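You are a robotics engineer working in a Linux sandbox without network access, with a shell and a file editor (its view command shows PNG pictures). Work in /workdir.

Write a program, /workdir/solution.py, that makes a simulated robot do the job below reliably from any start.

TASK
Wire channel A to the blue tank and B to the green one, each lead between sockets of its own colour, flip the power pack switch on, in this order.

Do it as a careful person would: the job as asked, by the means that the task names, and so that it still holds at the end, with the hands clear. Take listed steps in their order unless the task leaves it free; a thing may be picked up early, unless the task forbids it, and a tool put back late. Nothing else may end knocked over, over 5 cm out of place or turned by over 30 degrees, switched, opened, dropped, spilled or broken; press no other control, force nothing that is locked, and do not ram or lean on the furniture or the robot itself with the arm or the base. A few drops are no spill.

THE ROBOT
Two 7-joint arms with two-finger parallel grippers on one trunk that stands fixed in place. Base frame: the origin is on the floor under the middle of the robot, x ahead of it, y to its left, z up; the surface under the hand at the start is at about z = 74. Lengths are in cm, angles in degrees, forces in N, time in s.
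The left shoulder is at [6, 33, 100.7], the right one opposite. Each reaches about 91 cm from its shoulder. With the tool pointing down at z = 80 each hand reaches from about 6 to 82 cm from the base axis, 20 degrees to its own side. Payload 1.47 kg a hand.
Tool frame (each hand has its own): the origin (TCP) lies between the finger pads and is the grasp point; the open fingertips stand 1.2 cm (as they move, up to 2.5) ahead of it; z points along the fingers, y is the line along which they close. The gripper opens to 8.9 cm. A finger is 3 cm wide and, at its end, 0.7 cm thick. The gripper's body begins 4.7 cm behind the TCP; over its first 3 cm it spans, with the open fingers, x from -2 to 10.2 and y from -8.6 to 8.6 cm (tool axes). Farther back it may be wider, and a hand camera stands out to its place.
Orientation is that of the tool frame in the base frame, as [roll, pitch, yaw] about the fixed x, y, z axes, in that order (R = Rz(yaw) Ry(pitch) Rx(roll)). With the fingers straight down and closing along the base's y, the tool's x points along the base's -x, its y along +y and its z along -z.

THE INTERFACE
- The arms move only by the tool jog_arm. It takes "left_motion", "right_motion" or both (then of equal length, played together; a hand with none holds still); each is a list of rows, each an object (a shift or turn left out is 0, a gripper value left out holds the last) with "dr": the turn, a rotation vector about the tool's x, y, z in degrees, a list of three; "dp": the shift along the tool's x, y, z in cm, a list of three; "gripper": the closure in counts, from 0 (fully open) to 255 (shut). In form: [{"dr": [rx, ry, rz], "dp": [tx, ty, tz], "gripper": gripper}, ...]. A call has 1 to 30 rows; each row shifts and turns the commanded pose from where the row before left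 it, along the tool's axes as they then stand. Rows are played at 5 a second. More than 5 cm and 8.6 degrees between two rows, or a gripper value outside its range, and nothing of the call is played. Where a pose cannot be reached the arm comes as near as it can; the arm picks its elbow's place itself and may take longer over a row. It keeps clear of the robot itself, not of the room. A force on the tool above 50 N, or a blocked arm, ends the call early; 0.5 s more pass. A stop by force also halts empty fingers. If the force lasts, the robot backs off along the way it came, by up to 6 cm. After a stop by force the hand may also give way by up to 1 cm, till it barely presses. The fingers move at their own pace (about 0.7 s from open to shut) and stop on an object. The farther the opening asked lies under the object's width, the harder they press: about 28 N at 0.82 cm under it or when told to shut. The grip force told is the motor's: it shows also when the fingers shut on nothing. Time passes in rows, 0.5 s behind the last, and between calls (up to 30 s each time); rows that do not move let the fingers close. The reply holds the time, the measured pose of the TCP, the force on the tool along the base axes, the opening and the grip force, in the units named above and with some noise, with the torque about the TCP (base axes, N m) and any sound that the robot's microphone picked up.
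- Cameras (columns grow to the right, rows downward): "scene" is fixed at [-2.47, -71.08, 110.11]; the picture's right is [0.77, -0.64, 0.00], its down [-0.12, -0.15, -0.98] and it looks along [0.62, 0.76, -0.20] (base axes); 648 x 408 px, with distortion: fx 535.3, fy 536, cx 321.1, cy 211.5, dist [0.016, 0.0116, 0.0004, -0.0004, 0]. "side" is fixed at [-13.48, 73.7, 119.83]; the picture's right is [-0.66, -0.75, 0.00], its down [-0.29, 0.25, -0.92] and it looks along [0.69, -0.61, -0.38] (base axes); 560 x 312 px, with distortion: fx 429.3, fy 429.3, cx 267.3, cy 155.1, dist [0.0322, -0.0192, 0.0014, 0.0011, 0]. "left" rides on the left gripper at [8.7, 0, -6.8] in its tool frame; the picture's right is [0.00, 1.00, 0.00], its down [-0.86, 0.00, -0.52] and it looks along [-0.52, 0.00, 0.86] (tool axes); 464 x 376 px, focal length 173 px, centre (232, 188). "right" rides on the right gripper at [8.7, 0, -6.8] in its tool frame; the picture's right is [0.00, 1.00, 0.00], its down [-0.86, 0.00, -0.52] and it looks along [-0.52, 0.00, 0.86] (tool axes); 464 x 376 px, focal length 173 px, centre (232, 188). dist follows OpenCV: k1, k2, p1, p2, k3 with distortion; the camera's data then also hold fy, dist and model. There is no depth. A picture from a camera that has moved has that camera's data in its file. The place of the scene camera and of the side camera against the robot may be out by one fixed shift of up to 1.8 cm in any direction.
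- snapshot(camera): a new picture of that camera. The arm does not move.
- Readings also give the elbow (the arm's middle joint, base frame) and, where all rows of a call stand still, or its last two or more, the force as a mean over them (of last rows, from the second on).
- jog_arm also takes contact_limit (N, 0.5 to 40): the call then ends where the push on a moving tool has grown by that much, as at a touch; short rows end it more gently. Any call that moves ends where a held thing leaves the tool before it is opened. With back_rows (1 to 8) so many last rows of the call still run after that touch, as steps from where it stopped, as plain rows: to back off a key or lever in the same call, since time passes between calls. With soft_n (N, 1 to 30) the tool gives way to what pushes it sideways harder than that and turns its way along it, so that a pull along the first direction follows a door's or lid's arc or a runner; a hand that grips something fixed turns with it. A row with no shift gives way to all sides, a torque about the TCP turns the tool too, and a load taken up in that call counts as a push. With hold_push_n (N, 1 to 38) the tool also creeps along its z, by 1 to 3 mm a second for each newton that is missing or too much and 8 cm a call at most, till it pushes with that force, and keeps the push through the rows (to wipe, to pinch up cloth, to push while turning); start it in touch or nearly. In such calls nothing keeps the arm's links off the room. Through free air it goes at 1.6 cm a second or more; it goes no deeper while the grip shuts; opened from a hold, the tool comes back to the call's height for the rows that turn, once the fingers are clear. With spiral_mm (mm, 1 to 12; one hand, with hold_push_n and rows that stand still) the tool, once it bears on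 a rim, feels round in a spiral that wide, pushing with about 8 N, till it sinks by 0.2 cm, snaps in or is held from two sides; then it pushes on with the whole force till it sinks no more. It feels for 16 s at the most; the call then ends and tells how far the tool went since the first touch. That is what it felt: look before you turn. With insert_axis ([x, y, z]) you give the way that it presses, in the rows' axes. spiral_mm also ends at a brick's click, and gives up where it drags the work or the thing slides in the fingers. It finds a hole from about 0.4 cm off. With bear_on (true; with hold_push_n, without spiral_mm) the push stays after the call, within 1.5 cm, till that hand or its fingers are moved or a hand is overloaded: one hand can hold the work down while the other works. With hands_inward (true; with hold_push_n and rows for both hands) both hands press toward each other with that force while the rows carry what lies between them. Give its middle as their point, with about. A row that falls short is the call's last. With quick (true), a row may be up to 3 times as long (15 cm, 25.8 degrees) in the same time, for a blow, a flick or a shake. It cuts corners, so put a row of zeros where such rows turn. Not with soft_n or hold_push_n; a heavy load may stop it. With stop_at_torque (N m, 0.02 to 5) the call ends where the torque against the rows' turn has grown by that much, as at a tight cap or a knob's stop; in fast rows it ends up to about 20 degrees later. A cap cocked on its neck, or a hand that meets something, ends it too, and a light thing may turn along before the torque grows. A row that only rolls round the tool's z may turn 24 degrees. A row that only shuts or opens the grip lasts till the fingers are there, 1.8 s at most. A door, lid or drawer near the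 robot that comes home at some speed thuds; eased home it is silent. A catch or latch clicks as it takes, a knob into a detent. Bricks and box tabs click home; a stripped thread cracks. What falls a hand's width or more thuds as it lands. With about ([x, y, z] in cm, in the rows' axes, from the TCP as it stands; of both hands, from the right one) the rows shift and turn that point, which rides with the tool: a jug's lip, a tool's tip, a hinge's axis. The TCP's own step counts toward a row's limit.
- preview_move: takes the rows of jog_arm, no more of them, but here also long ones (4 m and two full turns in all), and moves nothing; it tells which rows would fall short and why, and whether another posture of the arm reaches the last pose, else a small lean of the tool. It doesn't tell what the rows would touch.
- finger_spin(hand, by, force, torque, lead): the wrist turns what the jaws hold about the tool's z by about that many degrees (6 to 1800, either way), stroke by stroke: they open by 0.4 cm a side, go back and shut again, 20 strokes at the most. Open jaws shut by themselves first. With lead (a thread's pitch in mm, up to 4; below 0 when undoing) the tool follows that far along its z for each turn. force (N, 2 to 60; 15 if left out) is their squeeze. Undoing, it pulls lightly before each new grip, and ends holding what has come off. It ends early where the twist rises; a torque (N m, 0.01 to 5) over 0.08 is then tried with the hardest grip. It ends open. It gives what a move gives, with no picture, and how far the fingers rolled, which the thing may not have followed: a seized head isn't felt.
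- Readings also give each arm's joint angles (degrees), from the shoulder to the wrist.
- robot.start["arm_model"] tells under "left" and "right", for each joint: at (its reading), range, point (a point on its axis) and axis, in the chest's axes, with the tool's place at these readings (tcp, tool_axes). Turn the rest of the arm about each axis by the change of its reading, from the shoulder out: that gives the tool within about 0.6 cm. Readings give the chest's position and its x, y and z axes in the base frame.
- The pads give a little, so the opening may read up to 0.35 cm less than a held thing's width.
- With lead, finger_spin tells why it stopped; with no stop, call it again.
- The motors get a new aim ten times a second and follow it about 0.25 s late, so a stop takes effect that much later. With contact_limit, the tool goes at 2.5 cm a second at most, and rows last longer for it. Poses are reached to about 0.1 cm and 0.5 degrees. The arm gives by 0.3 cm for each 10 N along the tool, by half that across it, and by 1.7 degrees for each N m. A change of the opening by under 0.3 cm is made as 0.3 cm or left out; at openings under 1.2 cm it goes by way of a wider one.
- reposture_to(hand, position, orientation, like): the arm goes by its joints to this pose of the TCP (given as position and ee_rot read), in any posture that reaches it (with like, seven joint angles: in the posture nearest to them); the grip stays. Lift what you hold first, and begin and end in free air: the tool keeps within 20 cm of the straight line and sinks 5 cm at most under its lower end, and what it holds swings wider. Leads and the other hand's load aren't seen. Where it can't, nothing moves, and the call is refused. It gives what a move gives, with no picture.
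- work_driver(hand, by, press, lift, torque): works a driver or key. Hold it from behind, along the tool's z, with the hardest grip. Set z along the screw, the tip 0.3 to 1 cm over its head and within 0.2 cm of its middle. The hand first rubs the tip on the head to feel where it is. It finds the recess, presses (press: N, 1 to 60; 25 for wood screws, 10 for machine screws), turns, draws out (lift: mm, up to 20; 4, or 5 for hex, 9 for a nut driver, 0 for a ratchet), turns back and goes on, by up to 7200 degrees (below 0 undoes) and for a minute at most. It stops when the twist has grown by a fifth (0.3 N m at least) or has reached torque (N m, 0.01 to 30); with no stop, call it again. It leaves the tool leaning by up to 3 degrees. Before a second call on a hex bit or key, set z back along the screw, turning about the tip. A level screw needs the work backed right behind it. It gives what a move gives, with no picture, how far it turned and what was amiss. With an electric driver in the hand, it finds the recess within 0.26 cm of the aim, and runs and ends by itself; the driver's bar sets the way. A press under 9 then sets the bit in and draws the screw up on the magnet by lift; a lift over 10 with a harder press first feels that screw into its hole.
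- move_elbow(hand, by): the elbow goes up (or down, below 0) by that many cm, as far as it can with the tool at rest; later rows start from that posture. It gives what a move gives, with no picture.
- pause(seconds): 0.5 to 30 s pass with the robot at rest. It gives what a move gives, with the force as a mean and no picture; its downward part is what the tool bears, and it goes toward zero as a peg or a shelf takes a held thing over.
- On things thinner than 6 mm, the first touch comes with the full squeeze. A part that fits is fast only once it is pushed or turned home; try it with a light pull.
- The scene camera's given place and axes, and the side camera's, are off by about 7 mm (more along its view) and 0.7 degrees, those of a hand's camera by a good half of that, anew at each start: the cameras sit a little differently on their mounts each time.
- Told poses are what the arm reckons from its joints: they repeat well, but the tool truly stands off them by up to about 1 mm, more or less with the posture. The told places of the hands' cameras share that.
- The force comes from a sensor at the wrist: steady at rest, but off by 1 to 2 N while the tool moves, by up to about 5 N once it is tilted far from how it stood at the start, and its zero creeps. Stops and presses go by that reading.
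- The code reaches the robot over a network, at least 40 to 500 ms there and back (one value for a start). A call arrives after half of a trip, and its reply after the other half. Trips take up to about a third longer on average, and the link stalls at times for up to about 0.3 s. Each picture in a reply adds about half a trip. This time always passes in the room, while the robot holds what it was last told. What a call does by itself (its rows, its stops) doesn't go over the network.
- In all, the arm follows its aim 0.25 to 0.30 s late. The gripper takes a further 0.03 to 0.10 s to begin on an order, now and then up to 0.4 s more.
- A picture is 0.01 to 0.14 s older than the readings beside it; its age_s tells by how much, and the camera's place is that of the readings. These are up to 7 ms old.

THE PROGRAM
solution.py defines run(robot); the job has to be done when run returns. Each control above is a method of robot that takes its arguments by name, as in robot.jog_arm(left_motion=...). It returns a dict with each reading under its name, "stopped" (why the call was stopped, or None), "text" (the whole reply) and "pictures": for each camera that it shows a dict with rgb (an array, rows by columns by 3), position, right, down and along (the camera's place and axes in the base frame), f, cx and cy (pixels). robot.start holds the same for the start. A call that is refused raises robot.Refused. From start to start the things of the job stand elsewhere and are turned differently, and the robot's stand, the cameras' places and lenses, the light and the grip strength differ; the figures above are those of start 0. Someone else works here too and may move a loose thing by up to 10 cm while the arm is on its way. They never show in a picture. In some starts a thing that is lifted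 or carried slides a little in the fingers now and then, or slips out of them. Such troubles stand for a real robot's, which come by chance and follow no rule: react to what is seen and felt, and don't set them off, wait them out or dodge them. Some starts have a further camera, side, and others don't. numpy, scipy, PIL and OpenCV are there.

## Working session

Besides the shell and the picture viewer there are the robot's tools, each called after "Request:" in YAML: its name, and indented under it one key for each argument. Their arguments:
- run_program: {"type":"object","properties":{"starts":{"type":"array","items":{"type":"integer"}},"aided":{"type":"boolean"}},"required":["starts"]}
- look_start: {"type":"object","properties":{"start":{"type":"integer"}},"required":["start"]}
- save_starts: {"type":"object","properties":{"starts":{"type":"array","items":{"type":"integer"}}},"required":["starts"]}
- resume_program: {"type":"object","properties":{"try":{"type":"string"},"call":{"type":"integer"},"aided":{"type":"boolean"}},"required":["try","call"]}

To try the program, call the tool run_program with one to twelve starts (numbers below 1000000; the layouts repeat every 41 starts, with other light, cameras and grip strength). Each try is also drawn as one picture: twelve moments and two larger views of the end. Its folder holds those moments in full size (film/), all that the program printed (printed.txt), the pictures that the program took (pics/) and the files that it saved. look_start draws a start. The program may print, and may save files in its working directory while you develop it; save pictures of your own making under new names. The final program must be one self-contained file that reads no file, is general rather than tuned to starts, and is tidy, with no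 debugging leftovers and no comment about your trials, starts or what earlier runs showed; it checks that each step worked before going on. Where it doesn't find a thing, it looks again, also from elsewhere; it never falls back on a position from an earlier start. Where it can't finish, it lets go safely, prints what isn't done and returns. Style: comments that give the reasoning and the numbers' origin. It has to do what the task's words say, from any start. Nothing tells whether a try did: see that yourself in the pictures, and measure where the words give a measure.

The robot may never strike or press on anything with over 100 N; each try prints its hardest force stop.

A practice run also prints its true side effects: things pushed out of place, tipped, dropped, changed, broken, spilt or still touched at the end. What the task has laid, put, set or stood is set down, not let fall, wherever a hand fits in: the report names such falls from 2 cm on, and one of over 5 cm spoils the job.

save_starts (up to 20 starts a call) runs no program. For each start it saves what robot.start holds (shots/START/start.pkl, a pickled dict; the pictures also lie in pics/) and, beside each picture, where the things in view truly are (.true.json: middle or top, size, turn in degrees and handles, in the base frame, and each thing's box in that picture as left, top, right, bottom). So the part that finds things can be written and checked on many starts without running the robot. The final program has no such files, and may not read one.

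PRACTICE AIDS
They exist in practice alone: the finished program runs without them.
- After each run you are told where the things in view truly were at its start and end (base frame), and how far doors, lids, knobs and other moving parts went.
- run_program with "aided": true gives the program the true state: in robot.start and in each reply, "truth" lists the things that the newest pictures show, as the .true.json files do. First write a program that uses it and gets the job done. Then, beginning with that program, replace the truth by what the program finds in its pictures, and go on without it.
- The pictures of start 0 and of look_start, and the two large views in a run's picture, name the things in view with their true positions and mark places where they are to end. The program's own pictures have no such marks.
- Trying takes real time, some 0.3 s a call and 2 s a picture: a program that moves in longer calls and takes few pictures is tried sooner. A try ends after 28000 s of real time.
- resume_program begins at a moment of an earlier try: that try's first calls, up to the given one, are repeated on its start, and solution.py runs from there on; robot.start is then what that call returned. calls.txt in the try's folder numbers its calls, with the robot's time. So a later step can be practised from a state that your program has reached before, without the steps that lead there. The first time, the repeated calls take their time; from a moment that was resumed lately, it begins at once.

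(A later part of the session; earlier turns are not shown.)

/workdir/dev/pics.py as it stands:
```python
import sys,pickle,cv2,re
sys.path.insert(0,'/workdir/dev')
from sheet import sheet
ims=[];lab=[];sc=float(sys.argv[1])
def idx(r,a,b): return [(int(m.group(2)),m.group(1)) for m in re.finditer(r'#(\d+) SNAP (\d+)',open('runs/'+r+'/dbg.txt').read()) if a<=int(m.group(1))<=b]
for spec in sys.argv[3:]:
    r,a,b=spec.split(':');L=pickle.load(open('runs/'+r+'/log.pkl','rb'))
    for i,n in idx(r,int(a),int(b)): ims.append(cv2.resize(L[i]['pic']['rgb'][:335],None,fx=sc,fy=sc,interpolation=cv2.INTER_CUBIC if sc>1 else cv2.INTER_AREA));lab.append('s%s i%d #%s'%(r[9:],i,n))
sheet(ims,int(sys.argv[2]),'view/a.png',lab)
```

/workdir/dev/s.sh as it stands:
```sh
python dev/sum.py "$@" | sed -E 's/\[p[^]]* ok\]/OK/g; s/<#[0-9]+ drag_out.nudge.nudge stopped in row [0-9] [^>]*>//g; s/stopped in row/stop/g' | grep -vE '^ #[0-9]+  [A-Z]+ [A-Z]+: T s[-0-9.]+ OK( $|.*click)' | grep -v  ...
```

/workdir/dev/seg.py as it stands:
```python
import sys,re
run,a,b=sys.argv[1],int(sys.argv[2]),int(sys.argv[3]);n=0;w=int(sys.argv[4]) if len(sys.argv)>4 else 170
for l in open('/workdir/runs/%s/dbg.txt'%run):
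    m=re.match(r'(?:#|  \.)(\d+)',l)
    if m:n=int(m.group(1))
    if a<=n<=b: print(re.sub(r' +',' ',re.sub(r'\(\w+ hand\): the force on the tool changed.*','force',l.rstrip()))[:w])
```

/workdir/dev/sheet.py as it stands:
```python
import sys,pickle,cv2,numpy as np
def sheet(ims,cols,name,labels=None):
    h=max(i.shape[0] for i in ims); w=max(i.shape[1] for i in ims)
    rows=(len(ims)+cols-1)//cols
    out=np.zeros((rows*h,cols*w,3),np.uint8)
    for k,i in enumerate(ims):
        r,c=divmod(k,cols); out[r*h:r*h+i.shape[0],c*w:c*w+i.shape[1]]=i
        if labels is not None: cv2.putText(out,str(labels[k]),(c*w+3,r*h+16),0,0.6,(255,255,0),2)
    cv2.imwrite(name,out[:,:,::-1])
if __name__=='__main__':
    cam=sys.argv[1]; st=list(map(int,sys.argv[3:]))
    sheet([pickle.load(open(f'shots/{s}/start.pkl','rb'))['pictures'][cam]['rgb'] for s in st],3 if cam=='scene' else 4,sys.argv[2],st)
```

Request:
run_program:
  starts: [106,147,188,50,95,63,68,108,92,60,110,41]

```text
start 106: the simulator could not run this start; take another

start 147: the program ran to its end; ended at 737 s after 374 calls; force stops 0; side effects: none; picture: runs/044_start147/film.png
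truly, at the start (base frame, cm): red lead middle [27.0, 25.3, 73.6]; red plug middle [32.5, 10.5, 74.6], turned -131.0 degrees; red plug middle [36.9, 12.9, 74.6], turned -158.0 degrees; black lead middle [53.1, 29.0, 74.2]; black plug middle [46.2, 15.6, 74.6], turned 59.0 degrees; black plug middle [50.5, 13.0, 74.6], turned 60.0 degrees; black lead middle [30.4, -33.2, 74.2]; black plug middle [32.4, -17.4, 74.6], turned 53.0 degrees; black plug middle [37.2, -18.8, 74.6], turned 68.0 degrees; red lead middle [54.7, -14.6, 74.2]; red plug middle [44.0, -2.9, 74.6], turned 122.0 degrees; red plug middle [48.2, -0.2, 74.6], turned 117.0 degrees; power pack switch middle [56.1, -5.1, 83.4], turned to -12.0 degrees (shut -12.0, open 12.0)
truly, at the end (base frame, cm): red lead middle [44.1, 4.0, 76.2]; red plug middle [60.7, 12.7, 78.8], turned -171.0 degrees; red plug middle [52.7, -2.1, 78.8], turned 133.0 degrees; black lead middle [43.1, 15.0, 76.0]; black plug middle [58.0, 24.4, 78.8], turned -150.0 degrees; black plug middle [52.8, 2.1, 78.8], turned 177.0 degrees; black lead middle [43.2, -18.7, 75.9]; black plug middle [57.9, -23.3, 78.8], turned 8.0 degrees; black plug middle [52.6, -7.9, 78.8], turned 61.0 degrees; red lead middle [55.0, -22.4, 75.3]; red plug middle [57.0, -35.3, 78.8], turned -88.0 degrees; red plug middle [52.5, -12.1, 78.8], turned 112.0 degrees; power pack switch middle [56.3, -5.1, 83.4], turned to 12.0 degrees (shut -12.0, open 12.0); green blotting tank middle [64.7, -29.8, 79.3], turned -94.0 degrees; blue blotting tank middle [66.4, 20.2, 79.3], turned -77.0 degrees
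truly, parts that move: power pack switch turns from -12 (shut) to 12 (open) degrees: -12 at the start, -12 to 12 on the way, 12 at the end
Done: finding the things
Done: wiring channel A to the blue tank
Done: wiring channel B to the green tank
Done: switching the power pack on

start 188: the program ran to its end; ended at 1141 s after 559 calls; force stops 0; side effects: none; picture: runs/044_start188/film.png
truly, at the start (base frame, cm): red lead middle [27.0, 25.3, 73.6]; red plug middle [32.5, 10.5, 74.6], turned -131.0 degrees; red plug middle [36.9, 12.9, 74.6], turned -158.0 degrees; black lead middle [53.1, 29.0, 74.2]; black plug middle [46.2, 15.6, 74.6], turned 59.0 degrees; black plug middle [50.5, 13.0, 74.6], turned 60.0 degrees; black lead middle [30.4, -33.2, 74.2]; black plug middle [32.4, -17.4, 74.6], turned 53.0 degrees; black plug middle [37.2, -18.8, 74.6], turned 68.0 degrees; red lead middle [54.7, -14.6, 74.2]; red plug middle [44.0, -2.9, 74.6], turned 122.0 degrees; red plug middle [48.2, -0.2, 74.6], turned 117.0 degrees; power pack switch middle [56.1, -5.1, 83.4], turned to -12.0 degrees (shut -12.0, open 12.0); blue blotting tank middle [66.4, 20.2, 79.3], turned -77.0 degrees; power pack middle [62.8, -5.2, 78.6], turned -91.0 degrees
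truly, at the end (base frame, cm): red lead middle [44.1, 4.1, 76.2]; red plug middle [60.7, 12.7, 78.8], turned 139.0 degrees; red plug middle [52.7, -2.1, 78.8], turned -167.0 degrees; black lead middle [43.1, 15.0, 76.0]; black plug middle [58.0, 24.4, 78.8], turned 165.0 degrees; black plug middle [52.8, 2.1, 78.8], turned -180.0 degrees; black lead middle [43.1, -18.6, 76.2]; black plug middle [57.9, -23.3, 78.8], turned 55.0 degrees; black plug middle [52.6, -7.9, 78.8], turned -66.0 degrees; red lead middle [54.8, -22.3, 75.4]; red plug middle [57.1, -35.3, 78.8], turned -91.0 degrees; red plug middle [52.5, -12.1, 78.8], turned -91.0 degrees; power pack switch middle [56.3, -5.1, 83.4], turned to 12.0 degrees (shut -12.0, open 12.0); green blotting tank middle [64.7, -29.8, 79.3], turned -94.0 degrees; blue blotting tank middle [66.4, 20.2, 79.3], turned -77.0 degrees
truly, parts that move: power pack switch turns from -12 (shut) to 12 (open) degrees: -12 at the start, -12 to 12 on the way, 12 at the end
Done: finding the things
Done: wiring channel A to the blue tank
Done: wiring channel B to the green tank
Done: switching the power pack on

start 50: the program ran to its end; ended at 767 s after 351 calls; force stops 0; side effects: none; picture: runs/044_start50/film.png
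truly, at the start (base frame, cm): red lead middle [42.2, 34.0, 74.2]; red plug middle [37.2, 18.9, 74.6], turned 82.0 degrees; red plug middle [42.1, 18.1, 74.6], turned 84.0 degrees; black lead middle [57.2, 14.5, 74.2]; black plug middle [52.2, -0.6, 74.6], turned 84.0 degrees; black plug middle [57.1, -1.4, 74.6], turned 78.0 degrees; black lead middle [49.2, -12.2, 74.2]; black plug middle [42.7, 1.4, 74.6], turned 128.0 degrees; black plug middle [47.0, 3.9, 74.6], turned 113.0 degrees; red lead middle [68.0, -34.0, 74.2]; red plug middle [57.3, -22.3, 74.6], turned 128.0 degrees; red plug middle [61.5, -19.6, 74.6], turned 123.0 degrees; power pack switch middle [68.1, -0.5, 83.4], turned to -12.0 degrees (shut -12.0, open 12.0)
truly, at the end (base frame, cm): red lead middle [52.0, 10.5, 76.0]; red plug middle [66.2, 19.1, 78.8], turned 146.0 degrees; red plug middle [64.3, 2.0, 78.8], turned 118.0 degrees; black lead middle [56.1, 21.6, 76.1]; black plug middle [59.9, 29.3, 78.8], turned 130.0 degrees; black plug middle [63.8, 6.2, 78.8], turned 160.0 degrees; black lead middle [54.7, -15.2, 75.7]; black plug middle [69.9, -19.6, 78.8], turned -21.0 degrees; black plug middle [65.0, -3.8, 78.8], turned 18.0 degrees; red lead middle [64.9, -27.0, 76.0]; red plug middle [68.5, -31.6, 78.8], turned 64.0 degrees; red plug middle [65.5, -7.9, 78.8], turned -65.0 degrees; power pack switch middle [68.2, -0.5, 83.4], turned to 12.0 degrees (shut -12.0, open 12.0); blue blotting tank middle [69.2, 28.0, 79.3], turned -58.0 degrees
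truly, parts that move: power pack switch turns from -12 (shut) to 12 (open) degrees: -12 at the start, -12 to 12 on the way, 12 at the end
Done: finding the things
Done: wiring channel A to the blue tank
Done: wiring channel B to the green tank
Done: switching the power pack on

start 95: the program ran to its end; ended at 702 s after 365 calls; force stops 0; side effects: none; picture: runs/044_start95/film.png
truly, at the start (base frame, cm): red lead middle [47.3, 32.1, 74.2]; red plug middle [36.7, 20.2, 74.6], turned 59.0 degrees; red plug middle [40.9, 17.5, 74.6], turned 60.0 degrees; black lead middle [62.6, 19.4, 78.4]; black plug middle [53.8, 8.3, 74.6], turned -170.0 degrees; black plug middle [58.2, 6.0, 74.6], turned 37.0 degrees; black lead middle [38.7, -20.7, 74.2]; black plug middle [39.0, -4.8, 74.6], turned 87.0 degrees; black plug middle [43.9, -5.7, 74.6], turned 74.0 degrees; red lead middle [55.5, -24.9, 74.2]; red plug middle [54.4, -9.1, 74.6], turned 90.0 degrees; red plug middle [59.3, -9.5, 74.6], turned 85.0 degrees; power pack switch middle [67.7, 4.7, 83.4], turned to -12.0 degrees (shut -12.0, open 12.0)
truly, at the end (base frame, cm): red lead middle [50.0, 15.9, 76.0]; red plug middle [63.4, 24.5, 78.8], turned 156.0 degrees; red plug middle [64.4, 7.8, 78.8], turned 149.0 degrees; black lead middle [60.3, 29.9, 81.5]; black plug middle [60.9, 36.2, 78.8], turned -114.0 degrees; black plug middle [64.7, 12.0, 78.8], turned 97.0 degrees; black lead middle [54.6, -9.7, 76.2]; black plug middle [70.3, -15.3, 78.8], turned -13.0 degrees; black plug middle [63.9, 2.0, 78.8], turned 54.0 degrees; red lead middle [54.3, -15.3, 76.1]; red plug middle [68.7, -27.2, 78.8], turned 61.0 degrees; red plug middle [63.6, -2.1, 78.8], turned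 29.0 degrees; power pack switch middle [67.8, 4.7, 83.4], turned to 12.0 degrees (shut -12.0, open 12.0); blue blotting tank middle [69.3, 31.9, 79.3], turned -78.0 degrees
truly, parts that move: power pack switch turns from -12 (shut) to 12 (open) degrees: -12 at the start, -12 to 12 on the way, 12 at the end
Done: finding the things
Done: wiring channel A to the blue tank
Done: wiring channel B to the green tank
Done: switching the power pack on

start 63: the program ran to its end; ended at 749 s after 363 calls; force stops 0; side effects: none; picture: runs/044_start63/film.png
truly, at the start (base frame, cm): red lead middle [54.2, 31.5, 74.2]; red plug middle [44.2, 19.1, 74.6], turned 120.0 degrees; red plug middle [48.5, 16.6, 74.6], turned 68.0 degrees; black lead middle [48.9, 20.4, 74.6]; black plug middle [55.9, 6.5, 74.6], turned 131.0 degrees; black plug middle [60.0, 9.4, 74.6], turned 126.0 degrees; black lead middle [48.8, -27.2, 74.3]; black plug middle [41.6, -12.6, 74.6], turned 110.0 degrees; black plug middle [46.1, -12.1, 74.6], turned -82.0 degrees; red lead middle [54.3, -21.4, 74.3]; red plug middle [51.8, -6.0, 74.6], turned 48.0 degrees; red plug middle [56.7, -5.6, 74.6], turned 99.0 degrees; power pack switch middle [68.5, 4.9, 83.4], turned to -12.0 degrees (shut -12.0, open 12.0)
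truly, at the end (base frame, cm): red lead middle [51.3, 17.7, 76.0]; red plug middle [64.3, 25.4, 78.8], turned 117.0 degrees; red plug middle [65.7, 8.4, 78.8], turned 107.0 degrees; black lead middle [52.9, 22.9, 76.5]; black plug middle [61.5, 37.0, 78.8], turned -113.0 degrees; black plug middle [66.5, 12.5, 78.8], turned -168.0 degrees; black lead middle [52.2, -7.5, 76.4]; black plug middle [65.4, -15.5, 78.8], turned 51.0 degrees; black plug middle [64.5, 2.7, 78.8], turned -72.0 degrees; red lead middle [51.7, -13.4, 76.2]; red plug middle [62.9, -27.2, 78.8], turned 59.0 degrees; red plug middle [63.7, -1.4, 78.8], turned 64.0 degrees; power pack switch middle [68.6, 4.8, 83.4], turned to 12.0 degrees (shut -12.0, open 12.0); blue blotting tank middle [70.0, 32.9, 79.3], turned -77.0 degrees
truly, parts that move: power pack switch turns from -12 (shut) to 12 (open) degrees: -12 at the start, -12 to 12 on the way, 12 at the end
Done: finding the things
Done: wiring channel A to the blue tank
Done: wiring channel B to the green tank
Done: switching the power pack on

start 68: the program ran to its end; ended at 668 s after 344 calls; force stops 0; side effects: none; picture: runs/044_start68/film.png
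truly, at the start (base frame, cm): red lead middle [31.9, 27.6, 73.4]; red plug middle [38.9, 13.5, 74.6], turned -118.0 degrees; red plug middle [43.0, 16.4, 74.6], turned 145.0 degrees; black lead middle [54.5, 41.3, 74.2]; black plug middle [50.9, 25.8, 74.6], turned 90.0 degrees; black plug middle [55.9, 25.5, 74.6], turned 84.0 degrees; black lead middle [45.9, -15.0, 74.3]; black plug middle [37.4, -1.5, 74.6], turned -177.0 degrees; black plug middle [42.0, 0.4, 74.6], turned 146.0 degrees; red lead middle [43.9, -18.1, 74.4]; red plug middle [48.9, -2.7, 74.6], turned -118.0 degrees; red plug middle [53.5, -6.0, 74.6], turned -114.0 degrees; power pack switch middle [63.3, 10.1, 83.4], turned to -12.0 degrees (shut -12.0, open 12.0)
truly, at the end (base frame, cm): red lead middle [48.1, 23.0, 76.1]; red plug middle [63.0, 30.0, 78.8], turned -149.0 degrees; red plug middle [59.5, 12.5, 78.8], turned 135.0 degrees; black lead middle [48.0, 29.1, 76.1]; black plug middle [61.3, 41.9, 78.8], turned 135.0 degrees; black plug middle [58.9, 16.6, 78.8], turned 133.0 degrees; black lead middle [46.7, -3.2, 76.0]; black plug middle [58.7, -7.3, 78.8], turned 59.0 degrees; black plug middle [60.3, 6.7, 78.8], turned 32.0 degrees; red lead middle [46.8, -8.4, 76.2]; red plug middle [59.1, -19.3, 78.8], turned 55.0 degrees; red plug middle [60.9, 2.6, 78.8], turned 55.0 degrees; power pack switch middle [63.5, 10.1, 83.4], turned to 12.0 degrees (shut -12.0, open 12.0); blue blotting tank middle [69.4, 36.9, 79.3], turned -82.0 degrees
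truly, parts that move: power pack switch turns from -12 (shut) to 12 (open) degrees: -12 at the start, -12 to 12 on the way, 12 at the end
Done: finding the things
Done: wiring channel A to the blue tank
Done: wiring channel B to the green tank
Done: switching the power pack on

start 108: the simulator could not run this start; take another

start 92: the program ran to its end; ended at 564 s after 315 calls; force stops 0; side effects: none; picture: runs/044_start92/film.png
truly, at the start (base frame, cm): red lead middle [36.9, 26.0, 74.2]; red plug middle [37.2, 10.1, 74.6], turned 102.0 degrees; red plug middle [42.2, 11.0, 74.6], turned 103.0 degrees; black lead middle [48.0, 13.1, 74.2]; black plug middle [43.4, -2.1, 74.6], turned 86.0 degrees; black plug middle [48.3, -2.8, 74.6], turned 80.0 degrees; black lead middle [31.5, -25.5, 73.4]; black plug middle [36.0, -10.3, 74.6], turned -48.0 degrees; black plug middle [40.5, -12.5, 74.6], turned -20.0 degrees; red lead middle [44.8, -30.2, 74.2]; red plug middle [48.5, -14.8, 74.6], turned 73.0 degrees; red plug middle [53.1, -16.7, 74.6], turned 67.0 degrees; power pack switch middle [62.8, -5.4, 83.4], turned to -12.0 degrees (shut -12.0, open 12.0); blue blotting tank middle [64.8, 21.7, 79.3], turned -79.0 degrees
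truly, at the end (base frame, cm): red lead middle [45.2, 5.0, 76.1]; red plug middle [58.8, 14.4, 78.8], turned 154.0 degrees; red plug middle [58.9, -3.0, 78.8], turned 158.0 degrees; black lead middle [50.4, 17.6, 76.3]; black plug middle [56.5, 26.2, 78.8], turned 108.0 degrees; black plug middle [58.3, 1.2, 78.8], turned 165.0 degrees; black lead middle [51.2, -21.3, 76.2]; black plug middle [66.9, -23.2, 78.8], turned -28.0 degrees; black plug middle [59.7, -8.7, 78.8], turned -66.0 degrees; red lead middle [50.6, -25.8, 76.2]; red plug middle [66.0, -35.2, 78.8], turned 3.0 degrees; red plug middle [60.3, -12.9, 78.8], turned -11.0 degrees; power pack switch middle [62.9, -5.3, 83.4], turned to 12.0 degrees (shut -12.0, open 12.0); blue blotting tank middle [64.8, 21.7, 79.3], turned -79.0 degrees
truly, parts that move: power pack switch turns from -12 (shut) to 12 (open) degrees: -12 at the start, -12 to 12 on the way, 12 at the end
Done: finding the things
Done: wiring channel A to the blue tank
Done: wiring channel B to the green tank
Done: switching the power pack on

start 60: the program ran to its end; ended at 735 s after 338 calls; force stops 0; side effects: none; picture: runs/044_start60/film.png
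truly, at the start (base frame, cm): red lead middle [36.6, 17.5, 74.2]; red plug middle [34.9, 1.7, 74.6], turned 94.0 degrees; red plug middle [39.9, 2.0, 74.6], turned 96.0 degrees; black lead middle [58.4, 16.5, 74.2]; black plug middle [48.7, 4.0, 74.6], turned 65.0 degrees; black plug middle [53.0, 1.6, 74.6], turned 59.0 degrees; black lead middle [38.9, -26.7, 74.3]; black plug middle [37.0, -10.7, 74.6], turned 93.0 degrees; black plug middle [41.6, -11.3, 74.6], turned -64.0 degrees; red lead middle [45.3, -22.9, 74.3]; red plug middle [48.0, -7.3, 74.6], turned 28.0 degrees; red plug middle [52.9, -8.9, 74.6], turned 88.0 degrees; power pack switch middle [69.9, -0.4, 83.4], turned to -12.0 degrees (shut -12.0, open 12.0)
truly, at the end (base frame, cm): red lead middle [49.6, 6.8, 76.1]; red plug middle [59.1, 18.1, 78.8], turned 150.0 degrees; red plug middle [66.5, 2.6, 78.8], turned 118.0 degrees; black lead middle [59.1, 22.2, 75.3]; black plug middle [56.9, 29.9, 78.8], turned -71.0 degrees; black plug middle [66.7, 6.8, 78.8], turned 91.0 degrees; black lead middle [49.6, -8.4, 76.1]; black plug middle [59.7, -18.4, 78.8], turned 48.0 degrees; black plug middle [66.4, -3.2, 78.8], turned 77.0 degrees; red lead middle [50.1, -14.3, 76.1]; red plug middle [56.0, -29.8, 78.8], turned 5.0 degrees; red plug middle [66.2, -7.4, 78.8], turned 48.0 degrees; power pack switch middle [70.1, -0.4, 83.4], turned to 12.0 degrees (shut -12.0, open 12.0); green blotting tank middle [64.8, -26.3, 79.3], turned -108.0 degrees; blue blotting tank middle [65.1, 25.4, 79.3], turned -79.0 degrees
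truly, parts that move: power pack switch turns from -12 (shut) to 12 (open) degrees: -12 at the start, -12 to 12 on the way, 12 at the end
Done: finding the things
Done: wiring channel A to the blue tank
Done: wiring channel B to the green tank
Done: switching the power pack on

start 110: the program ran to its end; ended at 848 s after 355 calls; force stops 1, the hardest at 50 N; side effects: none; picture: runs/044_start110/film.png
truly, at the start (base frame, cm): red lead middle [43.5, 20.4, 74.2]; red plug middle [39.8, 4.9, 74.6], turned 87.0 degrees; red plug middle [44.7, 4.5, 74.6], turned 89.0 degrees; black lead middle [57.6, 24.1, 74.2]; black plug middle [54.8, 8.5, 74.6], turned 92.0 degrees; black plug middle [59.8, 8.4, 74.6], turned 86.0 degrees; black lead middle [56.8, -21.6, 74.3]; black plug middle [44.7, -10.9, 74.6], turned 168.0 degrees; black plug middle [48.9, -8.2, 74.6], turned -167.0 degrees; red lead middle [62.0, -28.4, 74.3]; red plug middle [52.9, -15.5, 74.6], turned 162.0 degrees; red plug middle [57.6, -13.1, 74.6], turned -97.0 degrees; power pack switch middle [67.3, -5.0, 83.4], turned to -12.0 degrees (shut -12.0, open 12.0)
truly, at the end (base frame, cm): red lead middle [55.3, 9.5, 76.2]; red plug middle [71.2, 11.7, 78.8], turned 102.0 degrees; red plug middle [63.8, -2.1, 78.8], turned 139.0 degrees; black lead middle [53.5, 13.8, 76.1]; black plug middle [68.8, 23.5, 78.8], turned 128.0 degrees; black plug middle [63.8, 2.1, 78.8], turned 116.0 degrees; black lead middle [52.7, -27.7, 75.7]; black plug middle [34.7, -24.3, 72.8], turned -38.0 degrees; black plug middle [67.0, -24.8, 78.8], turned 74.0 degrees; red lead middle [59.4, -28.1, 76.4]; red plug middle [64.1, -36.4, 78.8], turned 103.0 degrees; red plug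 middle [63.8, -12.1, 78.8], turned 19.0 degrees; power pack switch middle [67.3, -5.0, 83.4], turned to -12.0 degrees (shut -12.0, open 12.0); green blotting tank middle [72.6, -32.3, 79.3], turned -104.0 degrees
truly, parts that move: power pack switch turns from -12 (shut) to 12 (open) degrees: -12 at the start, -12 to -12 on the way, -12 at the end
Done: finding the things
Done: wiring channel A to the blue tank
Stopped: a black plug was not found again. Not done: wiring channel B to the green tank, switching the power pack on

start 41: the program ran to its end; ended at 764 s after 368 calls; force stops 0; side effects: none; picture: runs/044_start41/film.png
truly, at the start (base frame, cm): red lead middle [28.3, 33.0, 74.0]; red plug middle [32.8, 17.8, 74.6], turned 139.0 degrees; red plug middle [37.3, 20.0, 74.6], turned -163.0 degrees; black lead middle [48.1, 28.9, 74.2]; black plug middle [49.1, 13.7, 74.6], turned 93.0 degrees; black plug middle [54.1, 13.9, 74.6], turned 106.0 degrees; black lead middle [38.5, -5.2, 74.2]; black plug middle [35.0, 9.7, 74.6], turned 113.0 degrees; black plug middle [39.9, 10.9, 74.6], turned 99.0 degrees; red lead middle [43.9, -24.3, 74.2]; red plug middle [44.3, -8.5, 74.6], turned 84.0 degrees; red plug middle [49.3, -9.4, 74.6], turned 79.0 degrees; power pack switch middle [63.2, 5.7, 83.4], turned to -12.0 degrees (shut -12.0, open 12.0); blue blotting tank middle [58.9, 31.2, 79.3], turned -89.0 degrees
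truly, at the end (base frame, cm): red lead middle [42.7, 13.4, 76.1]; red plug middle [51.9, 25.0, 78.8], turned 149.0 degrees; red plug middle [59.4, 8.2, 78.8], turned 161.0 degrees; black lead middle [47.1, 28.4, 76.2]; black plug middle [51.5, 37.0, 78.8], turned 105.0 degrees; black plug middle [58.9, 12.4, 78.8], turned -179.0 degrees; black lead middle [50.5, -9.9, 76.1]; black plug middle [66.1, -12.8, 78.8], turned -58.0 degrees; black plug middle [60.0, 2.4, 78.8], turned 34.0 degrees; red lead middle [50.8, -14.9, 76.2]; red plug middle [65.8, -24.8, 78.8], turned -19.0 degrees; red plug middle [60.5, -1.8, 78.8], turned 45.0 degrees; power pack switch middle [63.3, 5.7, 83.4], turned to 12.0 degrees (shut -12.0, open 12.0); blue blotting tank middle [59.0, 31.2, 79.3], turned -88.0 degrees
truly, parts that move: power pack switch turns from -12 (shut) to 12 (open) degrees: -12 at the start, -12 to 12 on the way, 12 at the end
Done: finding the things
Done: wiring channel A to the blue tank
Done: wiring channel B to the green tank
Done: switching the power pack on
```

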